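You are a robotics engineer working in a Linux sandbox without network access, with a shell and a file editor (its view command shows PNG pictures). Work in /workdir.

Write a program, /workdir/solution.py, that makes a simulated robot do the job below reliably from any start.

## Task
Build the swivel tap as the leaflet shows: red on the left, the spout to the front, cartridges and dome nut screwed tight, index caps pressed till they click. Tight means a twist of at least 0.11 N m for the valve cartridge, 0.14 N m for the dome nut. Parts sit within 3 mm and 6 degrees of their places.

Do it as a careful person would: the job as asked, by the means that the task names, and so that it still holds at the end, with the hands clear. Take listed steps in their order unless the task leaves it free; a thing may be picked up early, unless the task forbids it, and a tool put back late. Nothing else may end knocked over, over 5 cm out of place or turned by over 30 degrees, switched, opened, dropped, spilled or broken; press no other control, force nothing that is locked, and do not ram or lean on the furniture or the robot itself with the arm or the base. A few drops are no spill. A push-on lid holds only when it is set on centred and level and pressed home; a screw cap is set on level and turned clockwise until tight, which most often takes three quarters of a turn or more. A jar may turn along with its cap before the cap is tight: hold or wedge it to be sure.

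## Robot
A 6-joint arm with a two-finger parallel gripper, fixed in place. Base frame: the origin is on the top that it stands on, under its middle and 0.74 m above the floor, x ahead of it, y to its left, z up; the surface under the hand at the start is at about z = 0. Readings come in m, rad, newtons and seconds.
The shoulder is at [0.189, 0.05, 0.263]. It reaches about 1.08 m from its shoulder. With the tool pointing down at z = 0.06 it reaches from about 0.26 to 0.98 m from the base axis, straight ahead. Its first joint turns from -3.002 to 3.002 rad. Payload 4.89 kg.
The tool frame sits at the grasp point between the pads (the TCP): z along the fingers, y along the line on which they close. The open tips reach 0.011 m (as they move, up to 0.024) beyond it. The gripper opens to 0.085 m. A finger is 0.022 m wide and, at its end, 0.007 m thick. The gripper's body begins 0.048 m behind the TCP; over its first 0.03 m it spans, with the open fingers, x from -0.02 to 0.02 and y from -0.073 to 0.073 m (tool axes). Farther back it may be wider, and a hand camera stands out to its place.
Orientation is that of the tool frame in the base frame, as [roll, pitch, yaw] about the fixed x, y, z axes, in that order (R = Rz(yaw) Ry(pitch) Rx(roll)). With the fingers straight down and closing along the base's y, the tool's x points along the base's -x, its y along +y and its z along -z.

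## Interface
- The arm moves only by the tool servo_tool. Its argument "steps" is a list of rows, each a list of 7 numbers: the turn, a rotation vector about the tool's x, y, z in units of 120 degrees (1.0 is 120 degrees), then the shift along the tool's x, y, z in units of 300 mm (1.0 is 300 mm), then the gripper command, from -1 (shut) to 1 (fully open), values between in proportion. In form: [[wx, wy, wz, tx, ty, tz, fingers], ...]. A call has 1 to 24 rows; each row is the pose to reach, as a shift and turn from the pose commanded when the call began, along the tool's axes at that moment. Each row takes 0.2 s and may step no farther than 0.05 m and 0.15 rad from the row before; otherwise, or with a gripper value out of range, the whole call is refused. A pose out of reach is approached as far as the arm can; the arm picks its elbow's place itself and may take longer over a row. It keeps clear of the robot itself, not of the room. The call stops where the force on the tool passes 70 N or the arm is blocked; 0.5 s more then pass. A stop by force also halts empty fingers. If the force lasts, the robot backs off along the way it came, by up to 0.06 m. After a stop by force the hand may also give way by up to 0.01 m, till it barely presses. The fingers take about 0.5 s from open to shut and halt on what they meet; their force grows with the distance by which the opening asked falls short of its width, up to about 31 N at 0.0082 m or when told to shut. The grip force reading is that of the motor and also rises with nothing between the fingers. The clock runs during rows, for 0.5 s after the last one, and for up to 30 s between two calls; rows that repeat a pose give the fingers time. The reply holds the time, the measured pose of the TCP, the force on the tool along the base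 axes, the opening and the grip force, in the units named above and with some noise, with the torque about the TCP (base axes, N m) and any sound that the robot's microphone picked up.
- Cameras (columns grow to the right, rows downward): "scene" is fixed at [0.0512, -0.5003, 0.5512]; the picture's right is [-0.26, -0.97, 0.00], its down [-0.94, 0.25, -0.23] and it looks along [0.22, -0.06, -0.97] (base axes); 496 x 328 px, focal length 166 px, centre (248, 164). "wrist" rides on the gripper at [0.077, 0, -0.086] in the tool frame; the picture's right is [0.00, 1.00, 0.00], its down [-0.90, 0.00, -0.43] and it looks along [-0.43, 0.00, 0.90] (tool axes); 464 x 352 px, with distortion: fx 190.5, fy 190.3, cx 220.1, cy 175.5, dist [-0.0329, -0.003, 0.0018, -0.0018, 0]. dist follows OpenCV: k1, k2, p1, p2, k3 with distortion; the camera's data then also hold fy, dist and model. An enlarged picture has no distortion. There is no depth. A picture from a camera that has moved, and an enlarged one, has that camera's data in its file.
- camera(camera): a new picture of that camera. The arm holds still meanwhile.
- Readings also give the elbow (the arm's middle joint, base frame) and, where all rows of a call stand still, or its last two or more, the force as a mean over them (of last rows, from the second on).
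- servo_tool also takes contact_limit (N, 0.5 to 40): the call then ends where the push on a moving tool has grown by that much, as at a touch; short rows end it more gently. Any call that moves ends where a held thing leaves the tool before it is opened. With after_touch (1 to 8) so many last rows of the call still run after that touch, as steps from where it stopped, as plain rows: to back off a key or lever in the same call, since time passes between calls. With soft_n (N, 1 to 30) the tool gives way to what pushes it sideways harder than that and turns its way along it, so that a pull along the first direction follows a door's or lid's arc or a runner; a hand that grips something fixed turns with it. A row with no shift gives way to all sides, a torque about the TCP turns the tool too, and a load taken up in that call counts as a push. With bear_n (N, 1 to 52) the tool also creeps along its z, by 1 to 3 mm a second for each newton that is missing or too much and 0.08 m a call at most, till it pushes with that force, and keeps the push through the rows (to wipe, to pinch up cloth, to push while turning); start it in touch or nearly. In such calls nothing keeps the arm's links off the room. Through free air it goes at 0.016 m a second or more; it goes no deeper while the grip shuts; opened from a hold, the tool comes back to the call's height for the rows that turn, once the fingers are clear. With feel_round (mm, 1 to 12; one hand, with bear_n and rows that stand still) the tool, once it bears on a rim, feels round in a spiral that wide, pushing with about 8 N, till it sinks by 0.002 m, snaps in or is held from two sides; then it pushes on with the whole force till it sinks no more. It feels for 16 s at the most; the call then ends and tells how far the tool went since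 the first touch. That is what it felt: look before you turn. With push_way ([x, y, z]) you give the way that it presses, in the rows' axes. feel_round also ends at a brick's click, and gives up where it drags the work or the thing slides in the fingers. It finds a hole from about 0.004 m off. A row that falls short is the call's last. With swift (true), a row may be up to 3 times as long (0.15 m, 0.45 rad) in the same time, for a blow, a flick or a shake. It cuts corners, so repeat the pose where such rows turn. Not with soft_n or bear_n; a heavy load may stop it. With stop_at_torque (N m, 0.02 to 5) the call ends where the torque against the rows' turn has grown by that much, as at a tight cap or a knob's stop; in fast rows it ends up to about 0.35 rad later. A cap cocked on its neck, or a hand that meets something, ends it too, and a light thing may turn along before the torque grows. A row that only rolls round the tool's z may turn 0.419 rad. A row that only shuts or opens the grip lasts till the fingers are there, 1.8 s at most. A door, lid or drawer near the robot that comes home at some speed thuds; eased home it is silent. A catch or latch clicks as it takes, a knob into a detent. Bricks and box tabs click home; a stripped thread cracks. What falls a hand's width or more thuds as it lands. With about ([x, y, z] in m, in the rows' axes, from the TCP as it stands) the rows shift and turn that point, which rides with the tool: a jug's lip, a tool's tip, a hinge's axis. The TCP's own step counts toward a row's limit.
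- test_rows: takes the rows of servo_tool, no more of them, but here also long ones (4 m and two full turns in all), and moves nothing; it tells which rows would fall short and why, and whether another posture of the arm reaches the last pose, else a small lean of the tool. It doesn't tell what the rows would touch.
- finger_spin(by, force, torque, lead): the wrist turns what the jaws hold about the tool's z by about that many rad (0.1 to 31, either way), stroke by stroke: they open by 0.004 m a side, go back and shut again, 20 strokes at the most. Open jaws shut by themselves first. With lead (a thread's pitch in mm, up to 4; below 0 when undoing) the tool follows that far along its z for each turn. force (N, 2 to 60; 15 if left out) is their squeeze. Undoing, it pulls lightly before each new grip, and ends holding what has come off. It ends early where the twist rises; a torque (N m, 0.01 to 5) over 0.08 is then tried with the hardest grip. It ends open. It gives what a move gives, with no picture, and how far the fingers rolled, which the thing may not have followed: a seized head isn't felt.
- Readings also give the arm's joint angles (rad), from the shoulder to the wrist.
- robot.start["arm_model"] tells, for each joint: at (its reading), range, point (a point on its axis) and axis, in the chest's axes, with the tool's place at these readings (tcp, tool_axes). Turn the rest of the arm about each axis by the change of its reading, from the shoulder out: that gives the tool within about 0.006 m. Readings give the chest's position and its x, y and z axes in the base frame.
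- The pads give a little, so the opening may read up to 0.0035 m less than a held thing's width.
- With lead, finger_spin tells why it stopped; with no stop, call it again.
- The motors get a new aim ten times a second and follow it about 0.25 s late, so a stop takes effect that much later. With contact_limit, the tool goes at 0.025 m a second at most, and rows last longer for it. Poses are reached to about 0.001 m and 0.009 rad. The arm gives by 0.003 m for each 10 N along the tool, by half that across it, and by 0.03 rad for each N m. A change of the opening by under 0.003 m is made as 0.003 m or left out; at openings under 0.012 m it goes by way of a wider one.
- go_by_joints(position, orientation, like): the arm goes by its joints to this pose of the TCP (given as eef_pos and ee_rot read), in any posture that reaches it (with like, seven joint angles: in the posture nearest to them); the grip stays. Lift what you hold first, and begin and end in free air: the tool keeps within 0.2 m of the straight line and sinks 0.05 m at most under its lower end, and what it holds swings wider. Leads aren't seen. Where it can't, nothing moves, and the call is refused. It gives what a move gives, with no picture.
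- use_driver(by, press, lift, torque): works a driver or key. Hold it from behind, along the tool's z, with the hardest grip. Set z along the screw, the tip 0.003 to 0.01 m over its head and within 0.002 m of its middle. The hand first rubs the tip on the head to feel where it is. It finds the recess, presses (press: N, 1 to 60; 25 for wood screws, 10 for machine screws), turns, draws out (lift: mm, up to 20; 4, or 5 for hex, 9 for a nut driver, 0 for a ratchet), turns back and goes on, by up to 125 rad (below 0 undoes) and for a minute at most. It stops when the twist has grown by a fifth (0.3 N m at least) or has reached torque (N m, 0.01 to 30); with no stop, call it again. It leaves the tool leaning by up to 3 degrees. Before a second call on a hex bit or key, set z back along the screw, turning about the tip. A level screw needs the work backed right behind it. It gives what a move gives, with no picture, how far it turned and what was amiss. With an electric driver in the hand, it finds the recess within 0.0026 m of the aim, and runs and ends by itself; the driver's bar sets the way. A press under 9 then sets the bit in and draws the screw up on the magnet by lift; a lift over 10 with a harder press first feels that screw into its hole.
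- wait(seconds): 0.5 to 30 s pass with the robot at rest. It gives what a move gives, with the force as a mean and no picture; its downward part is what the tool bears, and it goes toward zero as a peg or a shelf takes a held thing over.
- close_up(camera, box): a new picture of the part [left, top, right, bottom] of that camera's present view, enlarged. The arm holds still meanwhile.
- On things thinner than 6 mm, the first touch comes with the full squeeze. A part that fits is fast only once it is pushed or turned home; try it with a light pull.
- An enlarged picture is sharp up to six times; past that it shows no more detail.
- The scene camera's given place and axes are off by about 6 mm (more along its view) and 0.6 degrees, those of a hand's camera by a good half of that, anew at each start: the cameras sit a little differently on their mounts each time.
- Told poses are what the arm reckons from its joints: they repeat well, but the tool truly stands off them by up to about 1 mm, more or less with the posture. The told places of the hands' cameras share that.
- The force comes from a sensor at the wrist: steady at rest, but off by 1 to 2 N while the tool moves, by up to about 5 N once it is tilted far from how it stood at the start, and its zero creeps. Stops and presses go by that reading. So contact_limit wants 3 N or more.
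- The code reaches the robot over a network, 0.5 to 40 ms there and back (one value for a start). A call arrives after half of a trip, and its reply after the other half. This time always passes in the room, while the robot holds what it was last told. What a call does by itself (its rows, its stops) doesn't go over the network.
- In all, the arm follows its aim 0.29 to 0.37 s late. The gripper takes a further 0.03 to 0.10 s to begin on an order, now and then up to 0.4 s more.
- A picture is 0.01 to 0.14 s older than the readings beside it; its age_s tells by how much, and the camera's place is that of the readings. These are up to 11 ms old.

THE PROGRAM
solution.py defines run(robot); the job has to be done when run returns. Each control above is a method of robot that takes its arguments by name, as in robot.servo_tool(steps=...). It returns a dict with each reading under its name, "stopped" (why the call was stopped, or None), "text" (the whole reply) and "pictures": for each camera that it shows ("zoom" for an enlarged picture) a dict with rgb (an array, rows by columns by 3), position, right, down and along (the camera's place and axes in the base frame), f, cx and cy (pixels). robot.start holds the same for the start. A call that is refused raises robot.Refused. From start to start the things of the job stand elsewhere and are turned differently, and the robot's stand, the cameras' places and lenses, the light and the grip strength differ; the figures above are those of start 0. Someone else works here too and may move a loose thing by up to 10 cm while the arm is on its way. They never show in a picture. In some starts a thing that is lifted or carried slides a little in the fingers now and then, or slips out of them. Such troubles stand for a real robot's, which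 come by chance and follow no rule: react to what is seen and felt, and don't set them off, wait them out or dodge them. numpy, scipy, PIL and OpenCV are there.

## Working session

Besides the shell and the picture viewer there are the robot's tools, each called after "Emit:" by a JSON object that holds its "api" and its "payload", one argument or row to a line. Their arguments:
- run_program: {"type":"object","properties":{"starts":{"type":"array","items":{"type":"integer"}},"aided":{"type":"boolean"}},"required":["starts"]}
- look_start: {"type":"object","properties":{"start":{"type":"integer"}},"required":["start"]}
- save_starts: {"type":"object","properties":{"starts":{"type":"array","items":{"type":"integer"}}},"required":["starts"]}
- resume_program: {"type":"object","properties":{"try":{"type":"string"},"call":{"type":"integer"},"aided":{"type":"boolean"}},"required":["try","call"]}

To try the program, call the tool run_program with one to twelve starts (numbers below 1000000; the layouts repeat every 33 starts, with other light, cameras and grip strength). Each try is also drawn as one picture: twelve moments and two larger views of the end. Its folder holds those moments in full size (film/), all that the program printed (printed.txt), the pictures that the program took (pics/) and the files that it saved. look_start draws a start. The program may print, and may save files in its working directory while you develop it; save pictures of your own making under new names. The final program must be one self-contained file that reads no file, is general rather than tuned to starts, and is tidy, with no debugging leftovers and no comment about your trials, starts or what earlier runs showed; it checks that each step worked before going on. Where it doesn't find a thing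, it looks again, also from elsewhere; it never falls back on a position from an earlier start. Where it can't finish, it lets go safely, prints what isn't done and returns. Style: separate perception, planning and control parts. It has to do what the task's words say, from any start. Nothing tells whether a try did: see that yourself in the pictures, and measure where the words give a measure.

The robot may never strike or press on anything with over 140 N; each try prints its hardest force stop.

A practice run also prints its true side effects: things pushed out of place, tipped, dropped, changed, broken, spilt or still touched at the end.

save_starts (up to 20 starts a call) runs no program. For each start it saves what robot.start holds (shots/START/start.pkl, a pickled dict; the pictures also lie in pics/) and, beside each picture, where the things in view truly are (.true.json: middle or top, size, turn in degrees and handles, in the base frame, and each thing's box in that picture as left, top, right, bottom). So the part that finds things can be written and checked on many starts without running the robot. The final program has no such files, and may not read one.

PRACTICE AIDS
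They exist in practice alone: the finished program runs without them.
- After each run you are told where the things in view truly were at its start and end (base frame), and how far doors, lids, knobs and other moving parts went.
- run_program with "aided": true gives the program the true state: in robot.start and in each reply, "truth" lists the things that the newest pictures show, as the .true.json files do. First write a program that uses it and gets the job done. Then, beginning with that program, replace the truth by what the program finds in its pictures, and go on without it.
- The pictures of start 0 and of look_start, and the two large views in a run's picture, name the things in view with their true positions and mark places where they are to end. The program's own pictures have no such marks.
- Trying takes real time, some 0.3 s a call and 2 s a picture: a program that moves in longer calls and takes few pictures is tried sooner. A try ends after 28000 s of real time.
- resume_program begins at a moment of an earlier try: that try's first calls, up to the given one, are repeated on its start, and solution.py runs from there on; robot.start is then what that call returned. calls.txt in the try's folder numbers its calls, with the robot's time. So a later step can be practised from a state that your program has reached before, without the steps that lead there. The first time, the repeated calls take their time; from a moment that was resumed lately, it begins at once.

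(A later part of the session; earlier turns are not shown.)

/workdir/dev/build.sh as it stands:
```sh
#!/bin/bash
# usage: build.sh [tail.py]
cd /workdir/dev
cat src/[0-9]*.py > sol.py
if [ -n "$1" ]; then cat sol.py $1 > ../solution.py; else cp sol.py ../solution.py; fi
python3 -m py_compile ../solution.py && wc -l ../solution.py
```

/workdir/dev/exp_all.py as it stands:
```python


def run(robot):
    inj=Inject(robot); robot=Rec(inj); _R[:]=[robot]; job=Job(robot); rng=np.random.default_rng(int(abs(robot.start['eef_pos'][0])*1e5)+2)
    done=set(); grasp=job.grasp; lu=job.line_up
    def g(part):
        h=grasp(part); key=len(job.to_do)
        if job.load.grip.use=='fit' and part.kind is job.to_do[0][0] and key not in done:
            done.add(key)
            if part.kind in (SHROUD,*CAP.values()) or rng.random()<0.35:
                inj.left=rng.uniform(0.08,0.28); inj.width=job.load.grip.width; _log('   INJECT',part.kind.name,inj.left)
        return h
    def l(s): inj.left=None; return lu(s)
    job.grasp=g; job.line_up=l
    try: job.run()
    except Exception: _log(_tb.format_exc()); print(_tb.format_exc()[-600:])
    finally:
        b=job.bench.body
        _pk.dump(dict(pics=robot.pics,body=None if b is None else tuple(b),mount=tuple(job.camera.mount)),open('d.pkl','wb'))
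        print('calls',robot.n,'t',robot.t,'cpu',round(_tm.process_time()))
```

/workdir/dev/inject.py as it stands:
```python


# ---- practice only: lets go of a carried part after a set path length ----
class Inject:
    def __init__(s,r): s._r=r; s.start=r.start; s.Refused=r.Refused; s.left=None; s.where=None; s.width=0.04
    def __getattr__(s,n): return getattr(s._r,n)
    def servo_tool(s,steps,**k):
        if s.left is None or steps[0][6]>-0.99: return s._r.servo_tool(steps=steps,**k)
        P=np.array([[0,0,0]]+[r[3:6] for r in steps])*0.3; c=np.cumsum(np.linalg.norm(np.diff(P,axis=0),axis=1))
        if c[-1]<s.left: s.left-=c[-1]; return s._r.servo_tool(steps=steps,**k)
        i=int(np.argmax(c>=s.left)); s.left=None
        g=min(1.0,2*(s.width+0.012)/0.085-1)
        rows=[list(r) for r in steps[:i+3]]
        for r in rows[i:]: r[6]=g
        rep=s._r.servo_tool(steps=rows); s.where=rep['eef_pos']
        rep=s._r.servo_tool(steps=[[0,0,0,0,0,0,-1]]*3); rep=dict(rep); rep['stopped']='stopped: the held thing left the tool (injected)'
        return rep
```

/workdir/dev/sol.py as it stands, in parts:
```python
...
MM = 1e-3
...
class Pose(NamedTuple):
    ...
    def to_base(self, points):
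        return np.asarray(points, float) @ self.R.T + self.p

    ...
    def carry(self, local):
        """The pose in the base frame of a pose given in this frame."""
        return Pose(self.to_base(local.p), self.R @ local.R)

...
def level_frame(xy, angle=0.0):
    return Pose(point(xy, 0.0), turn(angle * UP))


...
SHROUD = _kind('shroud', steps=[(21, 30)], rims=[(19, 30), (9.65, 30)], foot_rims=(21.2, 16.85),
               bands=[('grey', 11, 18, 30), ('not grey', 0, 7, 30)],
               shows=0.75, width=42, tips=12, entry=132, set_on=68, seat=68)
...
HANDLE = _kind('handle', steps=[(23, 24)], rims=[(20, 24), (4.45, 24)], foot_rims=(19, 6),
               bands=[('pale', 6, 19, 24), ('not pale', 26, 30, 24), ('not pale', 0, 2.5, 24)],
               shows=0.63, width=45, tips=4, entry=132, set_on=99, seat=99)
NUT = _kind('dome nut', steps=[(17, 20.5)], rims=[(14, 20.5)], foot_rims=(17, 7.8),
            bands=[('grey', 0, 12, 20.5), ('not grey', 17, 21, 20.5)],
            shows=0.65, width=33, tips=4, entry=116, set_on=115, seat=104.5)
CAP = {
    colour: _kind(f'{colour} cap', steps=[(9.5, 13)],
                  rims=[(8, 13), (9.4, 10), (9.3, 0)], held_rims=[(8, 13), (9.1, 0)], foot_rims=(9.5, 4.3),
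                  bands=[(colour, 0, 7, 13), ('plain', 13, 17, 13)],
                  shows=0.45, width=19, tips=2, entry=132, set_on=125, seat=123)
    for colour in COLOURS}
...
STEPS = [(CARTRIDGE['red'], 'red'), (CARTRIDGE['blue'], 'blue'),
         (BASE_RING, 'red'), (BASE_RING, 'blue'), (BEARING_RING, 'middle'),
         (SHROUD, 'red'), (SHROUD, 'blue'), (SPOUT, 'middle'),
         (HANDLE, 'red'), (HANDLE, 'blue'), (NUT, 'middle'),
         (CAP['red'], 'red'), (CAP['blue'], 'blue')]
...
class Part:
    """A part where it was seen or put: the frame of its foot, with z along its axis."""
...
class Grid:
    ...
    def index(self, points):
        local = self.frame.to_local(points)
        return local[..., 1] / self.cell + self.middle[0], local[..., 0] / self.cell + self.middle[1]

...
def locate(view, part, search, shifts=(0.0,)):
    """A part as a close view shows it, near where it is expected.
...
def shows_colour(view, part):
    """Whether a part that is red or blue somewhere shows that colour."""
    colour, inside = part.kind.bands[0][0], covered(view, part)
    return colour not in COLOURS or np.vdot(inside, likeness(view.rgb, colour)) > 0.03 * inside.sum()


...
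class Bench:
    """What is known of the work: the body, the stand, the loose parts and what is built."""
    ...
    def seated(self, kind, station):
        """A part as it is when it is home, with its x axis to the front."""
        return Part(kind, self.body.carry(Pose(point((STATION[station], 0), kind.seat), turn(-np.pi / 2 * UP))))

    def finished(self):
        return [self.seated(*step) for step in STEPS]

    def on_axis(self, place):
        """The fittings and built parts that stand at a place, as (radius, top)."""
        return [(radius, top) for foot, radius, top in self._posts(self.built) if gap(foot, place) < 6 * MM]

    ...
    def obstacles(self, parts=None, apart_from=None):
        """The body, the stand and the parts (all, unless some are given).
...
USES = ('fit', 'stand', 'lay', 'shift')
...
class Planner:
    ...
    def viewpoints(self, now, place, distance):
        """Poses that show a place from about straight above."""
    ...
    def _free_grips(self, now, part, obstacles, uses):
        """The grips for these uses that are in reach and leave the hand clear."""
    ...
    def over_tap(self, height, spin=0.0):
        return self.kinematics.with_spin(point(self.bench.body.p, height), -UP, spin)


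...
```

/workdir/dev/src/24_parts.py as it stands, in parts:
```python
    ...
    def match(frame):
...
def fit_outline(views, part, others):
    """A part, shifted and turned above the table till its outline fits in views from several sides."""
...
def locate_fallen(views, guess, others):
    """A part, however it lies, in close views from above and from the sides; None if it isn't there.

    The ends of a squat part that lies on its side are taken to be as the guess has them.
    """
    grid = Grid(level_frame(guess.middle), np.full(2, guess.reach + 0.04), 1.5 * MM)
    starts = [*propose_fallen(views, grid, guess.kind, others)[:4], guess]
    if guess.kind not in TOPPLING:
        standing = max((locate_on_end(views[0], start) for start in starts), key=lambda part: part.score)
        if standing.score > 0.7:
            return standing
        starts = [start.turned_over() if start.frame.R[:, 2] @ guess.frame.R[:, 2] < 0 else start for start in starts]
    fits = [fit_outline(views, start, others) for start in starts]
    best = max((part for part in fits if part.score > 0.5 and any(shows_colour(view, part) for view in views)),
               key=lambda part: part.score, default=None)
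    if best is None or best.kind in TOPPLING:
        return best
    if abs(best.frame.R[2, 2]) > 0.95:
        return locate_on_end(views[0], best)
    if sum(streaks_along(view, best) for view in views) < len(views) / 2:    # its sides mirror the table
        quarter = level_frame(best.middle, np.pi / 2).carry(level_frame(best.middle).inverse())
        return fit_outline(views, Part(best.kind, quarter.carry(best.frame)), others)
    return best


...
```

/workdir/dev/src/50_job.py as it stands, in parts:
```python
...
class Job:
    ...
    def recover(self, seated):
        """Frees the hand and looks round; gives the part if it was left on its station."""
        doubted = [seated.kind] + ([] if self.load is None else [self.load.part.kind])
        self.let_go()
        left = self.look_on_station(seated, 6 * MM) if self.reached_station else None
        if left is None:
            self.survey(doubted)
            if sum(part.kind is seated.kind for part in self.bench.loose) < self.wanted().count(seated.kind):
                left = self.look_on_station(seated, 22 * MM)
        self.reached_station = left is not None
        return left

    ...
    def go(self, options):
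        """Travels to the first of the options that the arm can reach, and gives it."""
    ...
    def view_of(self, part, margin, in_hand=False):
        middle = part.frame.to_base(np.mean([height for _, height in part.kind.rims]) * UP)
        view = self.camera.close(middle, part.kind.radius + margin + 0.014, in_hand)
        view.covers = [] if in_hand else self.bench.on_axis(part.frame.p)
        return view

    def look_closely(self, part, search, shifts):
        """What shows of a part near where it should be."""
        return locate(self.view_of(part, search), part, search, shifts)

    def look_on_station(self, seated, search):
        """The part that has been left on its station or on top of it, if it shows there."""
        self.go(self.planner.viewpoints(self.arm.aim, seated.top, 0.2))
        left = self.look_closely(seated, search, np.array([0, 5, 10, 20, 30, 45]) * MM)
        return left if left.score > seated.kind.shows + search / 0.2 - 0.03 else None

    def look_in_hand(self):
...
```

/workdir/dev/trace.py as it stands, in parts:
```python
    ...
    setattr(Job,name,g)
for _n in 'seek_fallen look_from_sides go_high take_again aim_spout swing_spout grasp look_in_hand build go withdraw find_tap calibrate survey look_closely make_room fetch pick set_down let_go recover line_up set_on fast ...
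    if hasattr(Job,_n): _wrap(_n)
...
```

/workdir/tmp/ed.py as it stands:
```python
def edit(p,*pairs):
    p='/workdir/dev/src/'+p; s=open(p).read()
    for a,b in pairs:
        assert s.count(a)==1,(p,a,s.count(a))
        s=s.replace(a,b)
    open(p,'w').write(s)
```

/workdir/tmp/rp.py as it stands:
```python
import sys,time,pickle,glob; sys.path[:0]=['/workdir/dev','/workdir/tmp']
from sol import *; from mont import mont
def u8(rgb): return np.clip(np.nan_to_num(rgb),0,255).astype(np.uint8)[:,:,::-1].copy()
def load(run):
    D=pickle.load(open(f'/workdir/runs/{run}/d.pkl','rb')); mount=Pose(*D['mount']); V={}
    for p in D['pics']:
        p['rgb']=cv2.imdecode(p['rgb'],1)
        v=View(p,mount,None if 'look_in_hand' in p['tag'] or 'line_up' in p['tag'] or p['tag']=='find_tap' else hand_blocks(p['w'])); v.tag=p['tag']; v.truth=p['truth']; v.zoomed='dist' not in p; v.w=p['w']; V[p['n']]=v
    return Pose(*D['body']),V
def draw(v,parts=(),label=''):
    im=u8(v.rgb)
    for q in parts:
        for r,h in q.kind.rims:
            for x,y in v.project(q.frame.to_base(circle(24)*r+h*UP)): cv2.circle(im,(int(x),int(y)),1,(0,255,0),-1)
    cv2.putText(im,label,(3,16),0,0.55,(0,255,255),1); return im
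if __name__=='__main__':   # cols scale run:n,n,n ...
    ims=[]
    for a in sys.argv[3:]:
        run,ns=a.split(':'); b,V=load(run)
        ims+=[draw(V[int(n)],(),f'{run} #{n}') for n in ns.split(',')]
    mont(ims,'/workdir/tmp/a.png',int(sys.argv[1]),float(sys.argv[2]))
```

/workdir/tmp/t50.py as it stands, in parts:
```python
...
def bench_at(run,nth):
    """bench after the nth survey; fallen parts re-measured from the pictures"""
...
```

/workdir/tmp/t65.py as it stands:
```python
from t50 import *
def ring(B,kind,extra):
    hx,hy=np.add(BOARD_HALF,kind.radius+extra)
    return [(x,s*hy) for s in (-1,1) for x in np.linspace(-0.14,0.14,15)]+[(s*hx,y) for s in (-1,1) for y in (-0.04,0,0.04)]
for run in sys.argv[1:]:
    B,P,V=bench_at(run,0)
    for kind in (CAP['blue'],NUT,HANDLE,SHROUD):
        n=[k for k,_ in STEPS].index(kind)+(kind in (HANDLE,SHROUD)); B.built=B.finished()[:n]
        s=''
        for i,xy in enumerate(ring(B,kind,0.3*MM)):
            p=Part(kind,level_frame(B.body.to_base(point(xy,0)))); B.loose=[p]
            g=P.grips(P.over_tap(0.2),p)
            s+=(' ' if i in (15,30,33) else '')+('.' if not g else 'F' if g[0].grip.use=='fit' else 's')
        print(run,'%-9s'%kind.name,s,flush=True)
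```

```bash
cd /workdir/tmp; python3 - <<'E'
from ed import edit
edit('24_parts.py',
('''        return fit_outline(views, Part(best.kind, quarter.carry(best.frame)), others)
    return best
''','''        turned = fit_outline(views, Part(best.kind, quarter.carry(best.frame)), others)
        return turned if turned.score > best.score - 0.1 else best
    return best
'''))
E
../dev/build.sh; cat > t67.py <<'E'
from rp import *
import re,collections
K={k.name:k for k,_ in STEPS}; res=collections.defaultdict(list)
for run in sys.argv[1:]:
    b,V=load(run); B=Bench(b); step=-1; seen={}
    for l in open(f'/workdir/runs/{run}/log.txt'):
        if l.startswith('  build'): step+=1
        m=re.match(r'      look_closely #(\d+)',l)
        if m and 'check_seat' in V[int(m[1])].tag: seen[step]=V[int(m[1])]
    for i,(k,st) in enumerate(STEPS):
        prev=[j for j in range(i) if STEPS[j][1]==st]
        if not prev or prev[-1] not in seen: continue
        B.built=B.finished()[:i]; s=B.seated(k,st); v=seen[prev[-1]]; v.covers=B.on_axis(s.frame.p)
        res[k.name].append([locate(v,s,x*MM,np.array([0,5,10,20,30,45])*MM).score for x in (6,22)])
for k,a in res.items(): print(k,K[k].shows,np.max(a,0).round(2),np.median(a,0).round(2))
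E
time python3 t67.py 028_start36 028_start41 028_start43 028_start46 028_start48 028_start51
```

```text
2220 ../solution.py
base ring 0.72 [0.54 0.54] [0.5 0.5]
shroud 0.75 [0.66 0.74] [0.48 0.57]
spout 0.62 [0.45 0.42] [0.38 0.4 ]
handle 0.63 [0.59 0.73] [0.44 0.5 ]
dome nut 0.65 [0.4  0.96] [0.35 0.93]
red cap 0.45 [0.7 0.7] [0.19 0.26]
blue cap 0.45 [0.22 0.43] [0.21 0.27]
real	0m45.043s
user	0m44.886s
sys	0m0.247s
```

```bash
cd /workdir/tmp; python3 - <<'E'
from ed import edit
edit('50_job.py',
('''        left = self.look_on_station(seated, 6 * MM) if self.reached_station else None''','''        left = self.look_on_station(seated) if self.reached_station else None'''),
('''left = self.look_on_station(seated, 22 * MM)''','''left = self.look_on_station(seated)'''),
('''    def look_on_station(self, seated, search):
        """The part that has been left on its station or on top of it, if it shows there."""
        self.go(self.planner.viewpoints(self.arm.aim, seated.top, 0.2))
        left = self.look_closely(seated, search, np.array([0, 5, 10, 20, 30, 45]) * MM)
        return left if left.score > seated.kind.shows + search / 0.2 - 0.03 else None
''','''    def look_on_station(self, seated):
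        """The part that has been left on its station, if it shows there; a cap may lie anywhere on its handle."""
        self.go(self.planner.viewpoints(self.arm.aim, seated.top, 0.2))
        search = HANDLE.radius if seated.kind in CAP.values() else 6 * MM
        view = self.view_of(seated, search)
        left = locate(view, seated, search, np.array([0, 5, 10, 20, 30, 45]) * MM)
        return left if left.score > seated.kind.shows and shows_colour(view, left) else None
'''))
E
sed -i "s/'seek_fallen look_from_sides/'look_on_station seek_fallen look_from_sides/" ../dev/trace.py; ../dev/build.sh; sed -i 's/for kind in (CAP\[.blue.\],NUT,HANDLE,SHROUD)/for kind in (CAP["blue"],)/' t65.py; time python3 t65.py 031_start71
```

```text
2222 ../solution.py
031_start71 blue cap  Fsss.......sssF FsssssssssssssF sss sss
real	1m16.026s
user	1m15.766s
sys	0m0.212s
```

```bash
cd /workdir/tmp; cat > t68.py <<'E'
from t50 import *
run=sys.argv[1]
B,P,V=bench_at(run,0)
for kind in (CAP['blue'],NUT,HANDLE):
    n=[k for k,_ in STEPS].index(kind)+(kind in (HANDLE,SHROUD)); B.built=B.finished()[:n]; print(run,kind.name)
    for y in -np.arange(0.09,0.2,0.02):
        s=''
        for x in np.arange(0,0.1,0.02):
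            p=Part(kind,level_frame(B.body.to_base((x,y,0)))); B.loose=[p]
            g=next(P._free_grips(P.over_tap(0.2),p,B.obstacles(apart_from=p),USES),None)
            s+='.' if not g else 'F' if g.grip.use=='fit' else 's'
        print('%.2f'%y,s,flush=True)
E
python3 t68.py 031_start71 > o1 & python3 t68.py 031_start73 > o2; wait; paste o1 o2
```

```text
031_start71 blue cap	031_start73 blue cap
-0.09 ..ssF	-0.09 ..ssF
-0.11 s.ssF	-0.11 s.ssF
-0.13 s.sFF	-0.13 s.sFF
-0.15 sssFF	-0.15 sssFF
-0.17 ssFFF	-0.17 ssFFF
-0.19 FFFFF	-0.19 FFFFF
031_start71 dome nut	031_start73 dome nut
-0.09 ..ssF	-0.09 ..ssF
-0.11 s.ssF	-0.11 s.ssF
-0.13 sssFF	-0.13 sssFF
-0.15 sssFF	-0.15 sssFF
-0.17 ssFFF	-0.17 ssFFF
-0.19 FFFFF	-0.19 FFFFF
031_start71 handle	031_start73 handle
-0.09 ...ss	-0.09 ...ss
-0.11 s.ssF	-0.11 s.ssF
-0.13 sssFF	-0.13 sssFF
-0.15 sssFF	-0.15 sssFF
-0.17 ssFFF	-0.17 ssFFF
-0.19 FFFFF	-0.19 FFFFF
```

```bash
cd /workdir/dev; cat trace.py inject.py exp_all.py > tail.py; cd ..; dev/build.sh tail.py; cp -r dev/src dev/src_032
```

```text
2337 ../solution.py
```

Emit:
{"api": "run_program", "payload": {
  "starts": [71,73,78,68,76,82],
  "aided": true
}}

```text
start 71: the program ran to its end; ended at 1262 s after 718 calls; force stops 0; side effects: none; picture: runs/032_start71/film.png
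truly, at the start (base frame, m): base ring middle [0.113, 0.356, 0.005], turned 105.0 degrees; valve shroud middle [0.137, 0.67, 0.015], turned 118.0 degrees; fluted handle middle [0.432, 0.811, 0.012], turned -98.0 degrees; base ring middle [0.355, 0.792, 0.005], turned -119.0 degrees; valve shroud middle [0.404, 0.509, 0.015], turned 26.0 degrees; fluted handle middle [0.343, 0.684, 0.012], turned 37.0 degrees; bearing ring middle [0.162, 0.81, 0.005], turned 152.0 degrees; swivel spout middle [0.364, 0.155, 0.048], turned -37.0 degrees; valve cartridge middle [0.359, 0.272, 0.041], turned -58.0 degrees; index cap middle [0.338, 0.527, 0.006], turned -71.0 degrees; valve cartridge middle [0.33, 0.318, 0.041], turned -58.0 degrees; index cap middle [0.338, 0.453, 0.006], turned -82.0 degrees; dome nut middle [0.181, 0.373, 0.01], turned -126.0 degrees
truly, at the end (base frame, m): base ring middle [0.218, 0.626, 0.063], turned 120.0 degrees; valve shroud middle [0.435, 1.012, 0.021], turned -138.0 degrees; fluted handle middle [0.432, 0.811, 0.012], turned -98.0 degrees; base ring middle [0.218, 0.474, 0.063], turned -119.0 degrees; valve shroud middle [0.219, 0.625, 0.083], turned 46.0 degrees; fluted handle middle [0.343, 0.684, 0.012], turned 37.0 degrees; bearing ring middle [0.219, 0.55, 0.063], turned 137.0 degrees; swivel spout middle [0.364, 0.155, 0.048], turned -37.0 degrees; valve cartridge middle [0.218, 0.626, 0.097], turned 137.0 degrees; index cap middle [0.338, 0.527, 0.006], turned -71.0 degrees; valve cartridge middle [0.218, 0.474, 0.097], turned -124.0 degrees; index cap middle [0.338, 0.453, 0.006], turned -82.0 degrees; dome nut middle [0.181, 0.373, 0.01], turned -126.0 degrees; leaflet middle [0.588, 0.545, 0.133], turned -91.0 degrees
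red cartridge: a free move ended early: stopped: the held thing left the tool (injected).
blue cartridge: a free move ended early: stopped: the held thing left the tool (injected).
shroud: a free move ended early: stopped: the held thing left the tool (injected).
shroud: a free move ended early: stopped: the held thing left the tool (injected).
shroud: there is no way to get there.
shroud: there is no way to get there.
shroud: there is no way to get there.
shroud: there is no way to get there.
shroud: there is no way to get there.
shroud: there is no way to get there.
shroud: there is no way to get there.
shroud: there is no way to get there.
shroud: there is no way to get there.
Stopped: the shroud could not be fitted.
Not done: shroud at the blue station.
Not done: spout at the middle station.
Not done: handle at the red station.
Not done: handle at the blue station.
Not done: dome nut at the middle station.
Not done: red cap at the red station.
Not done: blue cap at the blue station.
calls 714 t 1261.9 cpu 232

start 73: the program ran to its end; ended at 897 s after 536 calls; force stops 0; side effects: none; picture: runs/032_start73/film.png
truly, at the start (base frame, m): base ring middle [0.608, -0.051, 0.005], turned -52.0 degrees; valve shroud middle [0.482, -0.374, 0.015], turned -101.0 degrees; fluted handle middle [0.682, 0.031, 0.012], turned 69.0 degrees; base ring middle [0.728, -0.298, 0.005], turned -115.0 degrees; valve shroud middle [0.45, 0.04, 0.015], turned -27.0 degrees; fluted handle middle [0.915, -0.234, 0.012], turned -62.0 degrees; bearing ring middle [0.824, -0.028, 0.005], turned 88.0 degrees; swivel spout middle [0.196, -0.265, 0.048], turned -164.0 degrees; valve cartridge middle [0.293, -0.331, 0.041], turned 175.0 degrees; index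 cap middle [0.569, -0.301, 0.006], turned -117.0 degrees; valve cartridge middle [0.348, -0.335, 0.041], turned 175.0 degrees; index cap middle [0.602, -0.252, 0.006], turned -141.0 degrees; dome nut middle [0.388, -0.149, 0.01], turned -111.0 degrees; leaflet middle [0.467, -0.522, 0.133], turned -178.0 degrees
truly, at the end (base frame, m): base ring middle [0.608, -0.051, 0.005], turned -52.0 degrees; valve shroud middle [0.482, -0.374, 0.015], turned -101.0 degrees; fluted handle middle [0.682, 0.031, 0.012], turned 69.0 degrees; base ring middle [0.728, -0.298, 0.005], turned -115.0 degrees; valve shroud middle [0.45, 0.04, 0.015], turned -27.0 degrees; fluted handle middle [0.915, -0.234, 0.012], turned -62.0 degrees; bearing ring middle [0.824, -0.028, 0.005], turned 88.0 degrees; swivel spout middle [0.196, -0.265, 0.048], turned -164.0 degrees; valve cartridge middle [0.676, -0.168, 0.097], turned -170.0 degrees; index cap middle [0.569, -0.301, 0.006], turned -117.0 degrees; valve cartridge middle [0.435, -0.191, 0.01], turned 168.0 degrees; index cap middle [0.602, -0.252, 0.006], turned -141.0 degrees; dome nut middle [0.388, -0.149, 0.01], turned -111.0 degrees; leaflet middle [0.467, -0.522, 0.133], turned -178.0 degrees
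blue cartridge: a free move ended early: stopped: the held thing left the tool (injected).
blue cartridge: the hand met something beside the blue cartridge.
blue cartridge: the hand met something beside the blue cartridge.
blue cartridge: the hand met something beside the blue cartridge.
blue cartridge: the hand met something beside the blue cartridge.
blue cartridge: the hand met something beside the blue cartridge.
blue cartridge: the hand met something beside the blue cartridge.
blue cartridge: the hand met something beside the blue cartridge.
blue cartridge: the hand met something beside the blue cartridge.
blue cartridge: the hand met something beside the blue cartridge.
Stopped: the blue cartridge could not be fitted.
Not done: blue cartridge at the blue station.
Not done: base ring at the red station.
Not done: base ring at the blue station.
Not done: bearing ring at the middle station.
Not done: shroud at the red station.
Not done: shroud at the blue station.
Not done: spout at the middle station.
Not done: handle at the red station.
Not done: handle at the blue station.
Not done: dome nut at the middle station.
Not done: red cap at the red station.
Not done: blue cap at the blue station.
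calls 535 t 897.2 cpu 231

start 78: the program ran to its end; ended at 1130 s after 614 calls; force stops 0; side effects: none; picture: runs/032_start78/film.png
truly, at the start (base frame, m): base ring middle [0.417, -0.117, 0.005], turned -117.0 degrees; valve shroud middle [0.596, -0.031, 0.015], turned -20.0 degrees; fluted handle middle [0.777, -0.375, 0.012], turned 135.0 degrees; base ring middle [0.844, -0.172, 0.005], turned -105.0 degrees; valve shroud middle [0.515, -0.427, 0.015], turned -125.0 degrees; fluted handle middle [0.369, -0.237, 0.012], turned -90.0 degrees; swivel spout middle [0.157, -0.369, 0.048], turned -155.0 degrees; valve cartridge middle [0.263, -0.418, 0.041], turned -175.0 degrees; index cap middle [0.549, -0.345, 0.006], turned -99.0 degrees; valve cartridge middle [0.318, -0.413, 0.041], turned -175.0 degrees; index cap middle [0.395, -0.322, 0.006], turned 163.0 degrees; dome nut middle [0.281, -0.256, 0.01], turned 137.0 degrees
truly, at the end (base frame, m): base ring middle [0.417, -0.117, 0.005], turned -117.0 degrees; valve shroud middle [0.596, -0.031, 0.015], turned -20.0 degrees; fluted handle middle [0.777, -0.375, 0.012], turned 135.0 degrees; base ring middle [0.844, -0.172, 0.005], turned -105.0 degrees; valve shroud middle [0.515, -0.427, 0.015], turned -125.0 degrees; fluted handle middle [0.369, -0.237, 0.012], turned -90.0 degrees; bearing ring middle [0.719, -0.224, 0.005], turned -164.0 degrees; swivel spout middle [0.157, -0.369, 0.048], turned -155.0 degrees; valve cartridge middle [0.555, -0.237, 0.068], turned -86.0 degrees; index cap middle [0.549, -0.345, 0.006], turned -99.0 degrees; valve cartridge middle [0.318, -0.413, 0.041], turned -175.0 degrees; index cap middle [0.395, -0.322, 0.006], turned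 163.0 degrees; dome nut middle [0.281, -0.256, 0.01], turned 137.0 degrees; leaflet middle [0.55, -0.596, 0.133], turned -180.0 degrees
red cartridge: a free move ended early: stopped: the held thing left the tool (injected).
red cartridge: it got lost while it was turned.
red cartridge: it is nowhere to be seen.
red cartridge: it is nowhere to be seen.
red cartridge: it is nowhere to be seen.
red cartridge: it is nowhere to be seen.
red cartridge: it is nowhere to be seen.
red cartridge: it is nowhere to be seen.
red cartridge: it is nowhere to be seen.
red cartridge: it is nowhere to be seen.
Stopped: the red cartridge could not be fitted.
Not done: red cartridge at the red station.
Not done: blue cartridge at the blue station.
Not done: base ring at the red station.
Not done: base ring at the blue station.
Not done: bearing ring at the middle station.
Not done: shroud at the red station.
Not done: shroud at the blue station.
Not done: spout at the middle station.
Not done: handle at the red station.
Not done: handle at the blue station.
Not done: dome nut at the middle station.
Not done: red cap at the red station.
Not done: blue cap at the blue station.
calls 613 t 1129.5 cpu 502

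start 68: the program ran to its end; ended at 1756 s after 897 calls; force stops 0; side effects: none; picture: runs/032_start68/film.png
truly, at the start (base frame, m): base ring middle [0.804, -0.089, 0.005], turned -31.0 degrees; valve shroud middle [0.473, -0.027, 0.015], turned -41.0 degrees; fluted handle middle [0.54, -0.24, 0.012], turned 10.0 degrees; base ring middle [0.564, 0.08, 0.005], turned -180.0 degrees; valve shroud middle [0.6, -0.019, 0.015], turned -146.0 degrees; fluted handle middle [0.322, -0.029, 0.012], turned -15.0 degrees; bearing ring middle [0.349, -0.177, 0.004], turned -84.0 degrees; swivel spout middle [0.944, -0.021, 0.047], turned 5.0 degrees; valve cartridge middle [0.862, 0.062, 0.041], turned -16.0 degrees; index cap middle [0.658, 0.022, 0.006], turned -6.0 degrees; valve cartridge middle [0.809, 0.077, 0.041], turned -16.0 degrees; index cap middle [0.695, -0.057, 0.006], turned -73.0 degrees; dome nut middle [0.885, -0.19, 0.01], turned -145.0 degrees; leaflet middle [0.628, 0.268, 0.133], turned 4.0 degrees
truly, at the end (base frame, m): base ring middle [0.523, -0.132, 0.063], turned 75.0 degrees; valve shroud middle [0.473, -0.027, 0.015], turned -41.0 degrees; fluted handle middle [0.54, -0.24, 0.012], turned 10.0 degrees; base ring middle [0.628, -0.044, 0.019], turned 167.0 degrees; valve shroud middle [0.599, -0.019, 0.015], turned -146.0 degrees; fluted handle middle [0.322, -0.029, 0.012], turned -15.0 degrees; bearing ring middle [0.349, -0.177, 0.004], turned -84.0 degrees; swivel spout middle [0.944, -0.021, 0.047], turned 5.0 degrees; valve cartridge middle [0.523, -0.132, 0.097], turned 1.0 degrees; index cap middle [0.658, 0.022, 0.006], turned -6.0 degrees; valve cartridge middle [0.675, -0.132, 0.097],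 turned -47.0 degrees; index cap middle [0.695, -0.057, 0.006], turned -73.0 degrees; dome nut middle [0.885, -0.19, 0.01], turned -145.0 degrees
red cartridge: a free move ended early: stopped: the held thing left the tool (injected).
red cartridge: the fingers did not close on the red cartridge as they should.
base ring: a free move ended early: stopped: the held thing left the tool (injected).
base ring: a free move ended early: stopped: the held thing left the tool (injected).
base ring: it is nowhere to be seen.
base ring: it is nowhere to be seen.
base ring: it is nowhere to be seen.
base ring: it is nowhere to be seen.
base ring: it is nowhere to be seen.
base ring: it is nowhere to be seen.
base ring: it is nowhere to be seen.
base ring: it is nowhere to be seen.
base ring: it is nowhere to be seen.
Stopped: the base ring could not be fitted.
Not done: base ring at the blue station.
Not done: bearing ring at the middle station.
Not done: shroud at the red station.
Not done: shroud at the blue station.
Not done: spout at the middle station.
Not done: handle at the red station.
Not done: handle at the blue station.
Not done: dome nut at the middle station.
Not done: red cap at the red station.
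Not done: blue cap at the blue station.
calls 894 t 1755.6 cpu 525

start 76: the program ran to its end; ended at 2238 s after 1353 calls; force stops 0; side effects: none; picture: runs/032_start76/film.png
truly, at the start (base frame, m): base ring middle [0.293, -0.952, 0.005], turned -110.0 degrees; valve shroud middle [0.016, -0.353, 0.015], turned -139.0 degrees; fluted handle middle [0.275, -0.273, 0.012], turned 15.0 degrees; base ring middle [0.406, -0.508, 0.005], turned -98.0 degrees; valve shroud middle [0.094, -0.525, 0.015], turned -122.0 degrees; fluted handle middle [0.196, -0.146, 0.012], turned 169.0 degrees; bearing ring middle [0.397, -0.353, 0.005], turned 74.0 degrees; swivel spout middle [0.353, -0.804, 0.048], turned -75.0 degrees; valve cartridge middle [0.421, -0.709, 0.041], turned -96.0 degrees; index cap middle [0.294, -0.405, 0.006], turned -8.0 degrees; valve cartridge middle [0.426, -0.654, 0.041], turned -96.0 degrees; dome nut middle [0.254, -0.621, 0.01], turned -46.0 degrees; sealant cartridge middle [0.618, 0.05, 0.14], turned -86.0 degrees; leaflet middle [0.597, -0.45, 0.133], turned -90.0 degrees
truly, at the end (base frame, m): base ring middle [0.217, -0.527, 0.063], turned 150.0 degrees; valve shroud middle [0.218, -0.527, 0.083], turned 61.0 degrees; fluted handle middle [0.218, -0.526, 0.111], turned -42.0 degrees; base ring middle [0.218, -0.374, 0.063], turned -102.0 degrees; valve shroud middle [0.219, -0.374, 0.083], turned -175.0 degrees; fluted handle middle [0.218, -0.374, 0.111], turned 139.0 degrees; bearing ring middle [0.218, -0.45, 0.063], turned 44.0 degrees; swivel spout middle [0.156, -0.45, 0.096], turned -90.0 degrees; index cap middle [0.218, -0.374, 0.13], turned 82.0 degrees; index cap middle [0.218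, -0.526, 0.13], turned -102.0 degrees; dome nut middle [0.218, -0.45, 0.115], turned -22.0 degrees; leaflet middle [0.597, -0.45, 0.133], turned -90.0 degrees
red cartridge: a free move ended early: stopped: the held thing left the tool (injected).
base ring: the fingers did not close on the base ring as they should.
base ring: a guarded move ended early: stopped in row 5: the held thing left the tool; the commanded pose is now the measured one.
base ring: a free move ended early: stopped: the held thing left the tool (injected).
shroud: a free move ended early: stopped: the held thing left the tool (injected).
shroud: a free move ended early: stopped: the held thing left the tool (injected).
spout: a free move ended early: stopped in row 14: the held thing left the tool; the commanded pose is now the measured one.
handle: a free move ended early: stopped: the held thing left the tool (injected).
red cap: a free move ended early: stopped: the held thing left the tool (injected).
blue cap: a free move ended early: stopped: the held thing left the tool (injected).
calls 1346 t 2237.9 cpu 292

start 82: the program ran to its end; ended at 1546 s after 802 calls; force stops 0; side effects: none; picture: runs/032_start82/film.png
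truly, at the start (base frame, m): base ring middle [0.401, -0.175, 0.005], turned -47.0 degrees; valve shroud middle [0.695, -0.121, 0.015], turned -149.0 degrees; fluted handle middle [0.884, -0.347, 0.012], turned 158.0 degrees; base ring middle [0.73, -0.374, 0.005], turned -55.0 degrees; valve shroud middle [0.533, -0.398, 0.015], turned -99.0 degrees; fluted handle middle [0.6, -0.111, 0.012], turned 11.0 degrees; bearing ring middle [0.796, -0.124, 0.005], turned 56.0 degrees; swivel spout middle [0.199, -0.253, 0.048], turned 166.0 degrees; valve cartridge middle [0.251, -0.358, 0.041], turned 146.0 degrees; index cap middle [0.649, -0.35, 0.006], turned 66.0 degrees; valve cartridge middle [0.296, -0.389, 0.041], turned 146.0 degrees; index cap middle [0.482, -0.343, 0.006], turned 106.0 degrees; dome nut middle [0.433, -0.3, 0.01], turned -162.0 degrees; leaflet middle [0.535, -0.599, 0.133], turned 178.0 degrees; masking tape roll middle [0.08, -0.608, 0.012], turned -180.0 degrees
truly, at the end (base frame, m): base ring middle [0.525, -0.218, 0.063], turned -47.0 degrees; valve shroud middle [0.676, -0.218, 0.083], turned -105.0 degrees; fluted handle middle [0.524, -0.218, 0.111], turned 148.0 degrees; base ring middle [0.676, -0.218, 0.063], turned -41.0 degrees; valve shroud middle [0.524, -0.218, 0.083], turned -15.0 degrees; fluted handle middle [0.676, -0.218, 0.111], turned 132.0 degrees; bearing ring middle [0.6, -0.218, 0.063], turned 19.0 degrees; swivel spout middle [0.601, -0.156, 0.096], turned 179.0 degrees; index cap middle [0.676, -0.218, 0.13], turned 84.0 degrees; index cap middle [0.524, -0.218, 0.13], turned 59.0 degrees; dome nut middle [0.6, -0.218, 0.115], turned 177.0 degrees; leaflet middle [0.535, -0.599, 0.133], turned 178.0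 degrees
bearing ring: a free move ended early: stopped: the held thing left the tool (injected).
shroud: a free move ended early: stopped: the held thing left the tool (injected).
shroud: a free move ended early: stopped in row 6: the held thing left the tool; the commanded pose is now the measured one.
shroud: a free move ended early: stopped: the held thing left the tool (injected).
shroud: the fingers did not close on the shroud as they should.
dome nut: a free move ended early: stopped: the held thing left the tool (injected).
red cap: a free move ended early: stopped: the held thing left the tool (injected).
blue cap: a free move ended early: stopped: the held thing left the tool (injected).
calls 796 t 1545.8 cpu 139
```

```bash
cd /workdir; n=$(grep -n "INJECT" runs/032_start78/log.txt | head -1| cut -d: -f1); m=$(grep -n "got lost" runs/032_start78/log.txt | head -1| cut -d: -f1); sed -n "$n,$((m+3))p" runs/032_start78/log.txt | grep -v "  go #\|^        <" | awk '{$1=$1};1' | cut -c1-230 | tail -48
```

```text
#139 205s servo_ 24 [468.7, -366.2, 137.0] F [0.6, 0.5, -1.8] w 39.6 0.1
#140 208s servo_ 12 [458.1, -394.7, 119.9] F [1.1, 1.1, -2.0] w 39.6 0.0
#141 209s servo_ 1 [458.1, -394.7, 120.0] F [1.1, 1.3, -2.0] w 39.6 0.2
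#142 210s servo_ 2 [458.8, -394.1, 119.7] F [1.2, 0.9, -2.1] w 39.6 0.1
#143 214s servo_ 11 {'contact_limit': 6} [458.5, -394.0, 38.7] F [0.6, 0.7, -2.4] w 39.1 0.1
#144 215s servo_ 4 {'contact_limit': 6} [458.8, -393.8, 28.7] F [1.1, 0.8, -2.3] w 39.1 0.2
#145 216s servo_ 1 [458.9, -393.8, 28.8] F [1.4, 0.6, -1.3] w 25.2 40.4
#146 218s servo_ 5 {'contact_limit': 15} [458.1, -393.5, 68.2] F [1.2, 0.7, -3.3] w 25.2 40.9
#147 220s servo_ 6 [458.5, -394.2, 119.8] F [1.0, 0.9, -3.5] w 25.2 40.1
set_down
#149 226s servo_ 24 [582.4, -392.5, 137.2] F [-0.5, -0.2, 0.0] w 25.2 40.3
#150 227s servo_ 2 [582.3, -392.4, 125.9] F [-1.1, 0.0, -0.3] w 25.2 40.6
#151 231s servo_ 10 {'contact_limit': 5} [582.7, -392.9, 51.5] F [-0.9, -0.5, 0.0] w 25.2 40.8
#152 234s servo_ 24 {'contact_limit': 4} [582.5, -393.0, 31.6] F [-0.1, 0.4, 1.1] w 25.2 40.5 stopped in row 13: the force on the tool changed by as much as was asked; the commanded pose now lies on the row's line, as far al
#153 235s servo_ 1 [582.5, -393.0, 31.5] F [-0.4, 0.2, 0.9] w 39.1 0.1
#154 237s servo_ 8 [582.3, -393.2, 126.5] F [-0.8, 0.2, 0.4] w 39.1 0.0
pick <red cartridge [599.6, -392.9, 0.0] lean 0.0 yaw 0.0 s 1.00>
grasp <red cartridge [599.6, -392.9, 0.0] lean 0.0 yaw 0.0 s 1.00>
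#156 241s servo_ 13 [599.5, -393.0, 119.1] F [0.8, 0.1, -0.1] w 39.1 0.1
#157 242s servo_ 1 [599.5, -393.0, 119.0] F [0.5, 0.2, 0.2] w 36.5 0.0
close #158 <red cartridge [599.6, -392.9, 0.0] lean 0.0 yaw 0.0 s 1.00> -> <red cartridge [600.8, -392.9, 0.0] lean 0.0 yaw 0.0 s 0.98> truth [0.601, -0.393, 0.035] 0.0 0
#159 243s servo_ 2 [600.9, -393.3, 118.8] F [0.9, 0.2, 0.0] w 36.5 0.1
#160 244s servo_ 2 [600.8, -393.3, 118.8] F [0.9, 0.3, -0.1] w 36.5 0.1
#161 245s servo_ 2 [601.3, -391.8, 118.7] F [1.0, 0.4, -0.7] w 36.5 0.0
#162 246s servo_ 2 [600.3, -392.3, 120.0] F [0.6, 0.1, -1.1] w 36.5 0.0
#163 247s servo_ 2 [601.0, -393.3, 119.0] F [0.7, 0.0, -0.4] w 36.5 0.1
#164 251s servo_ 9 {'contact_limit': 6} [600.9, -393.1, 48.3] F [0.4, -0.1, -0.4] w 36.5 0.1
#165 252s servo_ 4 {'contact_limit': 6} [601.0, -393.4, 38.9] F [1.2, 0.2, 0.4] w 36.5 0.0
#166 253s servo_ 1 [601.0, -393.4, 39.0] F [1.0, 0.2, 0.2] w 24.5 41.0
#167 255s servo_ 5 {'contact_limit': 15} [600.7, -393.1, 78.5] F [0.7, 0.4, -1.7] w 24.5 41.1
#168 257s servo_ 5 [600.7, -393.2, 119.3] F [0.9, 0.2, -1.5] w 24.5 40.6
set_on <red cartridge [625.8, -217.9, 62.0] lean 0.0 yaw 89.9 s 1.00>
#170 262s servo_ 24 [626.0, -218.0, 191.0] F [0.6, -0.1, -1.0] w 24.5 40.8
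#171 263s servo_ 1 [626.0, -218.2, 190.9] F [0.4, 0.2, -1.1] w 24.5 40.7
line_up <red cartridge [625.8, -217.9, 62.0] lean 0.0 yaw 89.9 s 1.00>
held #172 <red cartridge [626.3, -218.3, 152.0] lean 0.4 yaw 134.8 s 1.00> -> <red cartridge [625.3, -218.1, 151.9] lean 0.2 yaw 134.8 s 0.94> moved [1.0, -0.3, 0.1]
#173 267s servo_ 13 {'contact_limit': 6} [626.0, -217.9, 117.6] F [0.7, 0.1, -0.6] w 24.5 40.9
#174 268s servo_ 2 [626.0, -217.9, 117.3] F [0.7, 0.1, -0.4] w 24.5 41.1
#175 269s servo_ 2 [626.0, -217.9, 117.3] F [0.6, -0.1, -0.6] w 24.5 40.9
#176 270s servo_ 2 [626.9, -217.2, 117.1] F [0.4, 0.2, -0.8] w 24.5 41.1
#177 271s servo_ 2 [626.6, -218.8, 118.1] F [0.3, 0.1, -0.9] w 24.5 41.0
#178 273s servo_ 5 {'contact_limit': 6} [626.6, -218.3, 107.4] F [0.2, -0.1, -2.1] w 22.1 40.8 stopped in row 5: the force on the tool changed by as much as was asked; the commanded pose now lies on the row's line, as far alo
fasten <red cartridge [625.8, -217.9, 62.0] lean 0.0 yaw 89.9 s 1.00>
#179 292s finger 0 {'by': 14.0, 'force': 20, 'torque': 0.2, 'lead': 2.0} [626.9, -217.0, 106.6] F [0.5, -0.4, -1.0] w 0.0 32.7 fingers rolled: 2.618 the grip shut on nothing
!! fasten it got lost while it was turned
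recover <red cartridge [625.8, -217.9, 62.0] lean 0.0 yaw 89.9 s 1.00>
let_go
#180 293s servo_ 1 [626.9, -217.0, 106.5] F [0.6, -0.4, -0.8] w 7.9 0.0
```

```bash
cd /workdir; m=$(grep -n "met something beside" runs/032_start73/log.txt | head -1| cut -d: -f1); sed -n "$((m-16)),$((m+1))p" runs/032_start73/log.txt | awk '{$1=$1};1' | cut -c1-260; grep "mount" runs/032_start73/log.txt; grep "fallen 3" runs/032_start73/log.txt | sed 's/.*-> //' | cut -c1-170 | head -8; echo; grep "fallen " runs/032_start68/log.txt | tail -8 | awk '{$1=$1};1' | cut -c1-230
```

```text
pick <blue cartridge [432.0, -225.8, 17.6] lean 101.3 yaw 173.3 s 0.78>
grasp <blue cartridge [432.0, -225.8, 17.6] lean 101.3 yaw 173.3 s 0.78>
look_from_sides <blue cartridge [432.0, -225.8, 17.6] lean 101.3 yaw 173.3 s 0.78>
#136 272s servo_ 8 [499.9, -198.4, 176.1] F [0.0, -0.1, -0.4] w 8.0 0.0
go #136 -> <opt 0.04 [499.4, -198.3, 176.0] > 0.0s
#139 274s servo_ 7 [500.0, -278.4, 175.6] F [0.4, 0.1, -0.4] w 8.0 0.0
go #139 -> <opt 0.00 [499.9, -278.4, 175.9] > 0.0s
#142 276s servo_ 9 [499.1, -117.9, 176.0] F [0.4, -0.1, -0.6] w 8.0 0.2
go #142 -> <opt 0.00 [499.5, -118.4, 176.3] > 0.0s
fallen 3 guess <blue cartridge [432.0, -225.8, 17.6] lean 101.3 yaw 173.3 s 0.78> -> <blue cartridge [432.0, -226.1, 14.9] lean 95.7 yaw 173.3 s 0.76> centre [436.0, -191.5, 11.4] [([0.435, -0.191, 0.01], 168.0, 99)]
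#145 280s servo_ 8 [436.1, -191.8, 110.6] F [0.8, 0.6, -0.2] w 8.0 0.1
go #145 -> <opt 10.53 [436.0, -191.5, 111.0] <grip lay 84.0 tilt 96>> 0.0s
#146 282s servo_ 1 [436.2, -191.8, 110.6] F [0.5, 0.7, -0.1] w 84.3 0.1
#147 283s servo_ 2 [436.2, -191.8, 110.6] F [0.8, 0.8, 0.0] w 84.3 0.1
#148 286s servo_ 11 {'contact_limit': 6} [436.0, -191.6, 30.3] F [0.3, 0.6, -0.5] w 84.3 0.0
#149 288s servo_ 4 {'contact_limit': 6} [436.0, -192.0, 29.3] F [0.1, -0.7, 1.8] w 84.3 0.5 stopped in row 3: the force on the tool changed by as much as was asked; the commanded pose now lies on the row's line, as far alo
!! grasp the hand met something beside the blue cartridge
!! pick the hand met something beside the blue cartridge
     mount [-1.9, 0.1, 3.1] body [600.8, -168.1, 0.0] -179.8384641295514
<blue cartridge [432.0, -225.8, 17.6] lean 101.3 yaw 173.3 s 0.78> centre [436.0, -191.7, 10.8] [([0.435, -0.191, 0.01], 168.0, 99)]
<blue cartridge [432.0, -226.1, 14.9] lean 95.7 yaw 173.3 s 0.76> centre [436.0, -191.5, 11.4] [([0.435, -0.191, 0.01], 168.0, 99)]
<blue cartridge [431.8, -225.8, 17.9] lean 101.8 yaw 173.3 s 0.79> centre [435.8, -191.8, 10.7] [([0.435, -0.191, 0.01], 168.0, 99)]
<blue cartridge [432.2, -225.5, 18.2] lean 102.8 yaw 173.5 s 0.78> centre [436.0, -191.6, 10.5] [([0.435, -0.191, 0.01], 168.0, 99)]
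<blue cartridge [432.0, -225.8, 18.0] lean 102.1 yaw 173.3 s 0.79> centre [436.0, -191.8, 10.7] [([0.435, -0.191, 0.01], 168.0, 99)]
<blue cartridge [431.8, -225.6, 18.2] lean 102.6 yaw 173.2 s 0.78> centre [435.9, -191.7, 10.5] [([0.435, -0.191, 0.01], 168.0, 99)]
<blue cartridge [431.8, -225.6, 18.1] lean 102.5 yaw 173.2 s 0.79> centre [435.8, -191.7, 10.5] [([0.435, -0.191, 0.01], 168.0, 99)]
<blue cartridge [431.9, -226.0, 15.3] lean 96.5 yaw 173.2 s 0.76> centre [436.0, -191.5, 11.3] [([0.435, -0.191, 0.01], 168.0, 99)]

seek_fallen base ring
fallen 3 guess <base ring [615.9, -33.1, 23.3] lean 90.0 yaw 48.0 s 0.43> -> centre None [([0.628, -0.044, 0.019], 167.0, 42), ([0.599, -0.019, 0.015], -146.0, 0)]
seek_fallen base ring
fallen 3 guess <base ring [615.9, -33.1, 23.3] lean 90.0 yaw 48.0 s 0.43> -> centre None [([0.628, -0.044, 0.019], 167.0, 42), ([0.599, -0.019, 0.015], -146.0, 0)]
seek_fallen base ring
fallen 3 guess <base ring [615.9, -33.1, 23.3] lean 90.0 yaw 48.0 s 0.44> -> centre None [([0.628, -0.044, 0.019], 167.0, 42), ([0.599, -0.019, 0.015], -146.0, 0)]
seek_fallen base ring
fallen 3 guess <base ring [621.2, -27.7, 23.3] lean 90.0 yaw 42.0 s 0.44> -> centre None [([0.628, -0.044, 0.019], 167.0, 42), ([0.599, -0.019, 0.015], -146.0, 0)]
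```

```bash
cd /workdir; grep -l "got lost\|shut on nothing" runs/*/log.txt runs/*/printed.txt; grep -h -B2 "finger 0.*lead': 2.0" runs/0[2-3]*/log.txt | grep "contact_limit" | sed 's/.*\[\([-0-9.]*\), \([-0-9.]*\), \([0-9.]*\)\] F.* w \([0-9.]*\) .*/\3 \4/' | awk '{printf "%.0f/%.0f\n",$1,$2}' | sort | uniq -c | sort -k1nr | awk '{printf "%s:%s ",$2,$1}'; echo; grep -n "" runs/032_start78/calls.txt | sed -n 178,184p | cut -c1-300; cd tmp; python3 rp.py 3 1.0 032_start78:158,172,$(python3 -c "
from rp import *
b,V=load('032_start78'); print([n for n in sorted(V) if n>180][0])")
```

```text
runs/019_start3/log.txt
runs/026_start6/log.txt
runs/032_start78/log.txt
runs/026_start6/printed.txt
runs/032_start78/printed.txt
107/22:48 106/22:11 107/24:9 106/25:7 107/25:6 106/24:4 107/23:3 108/22:3 109/22:2 110/22:2 105/32:1 106/23:1 106/32:1 107/32:1 124/18:1 
178:178 271.0 s servo_tool
179:179 272.6 s servo_tool
180:180 292.4 s finger_spin
181:181 293.4 s servo_tool
182:182 295.6 s servo_tool
183:183 295.7 s test_rows
184:184 297.8 s servo_tool
```

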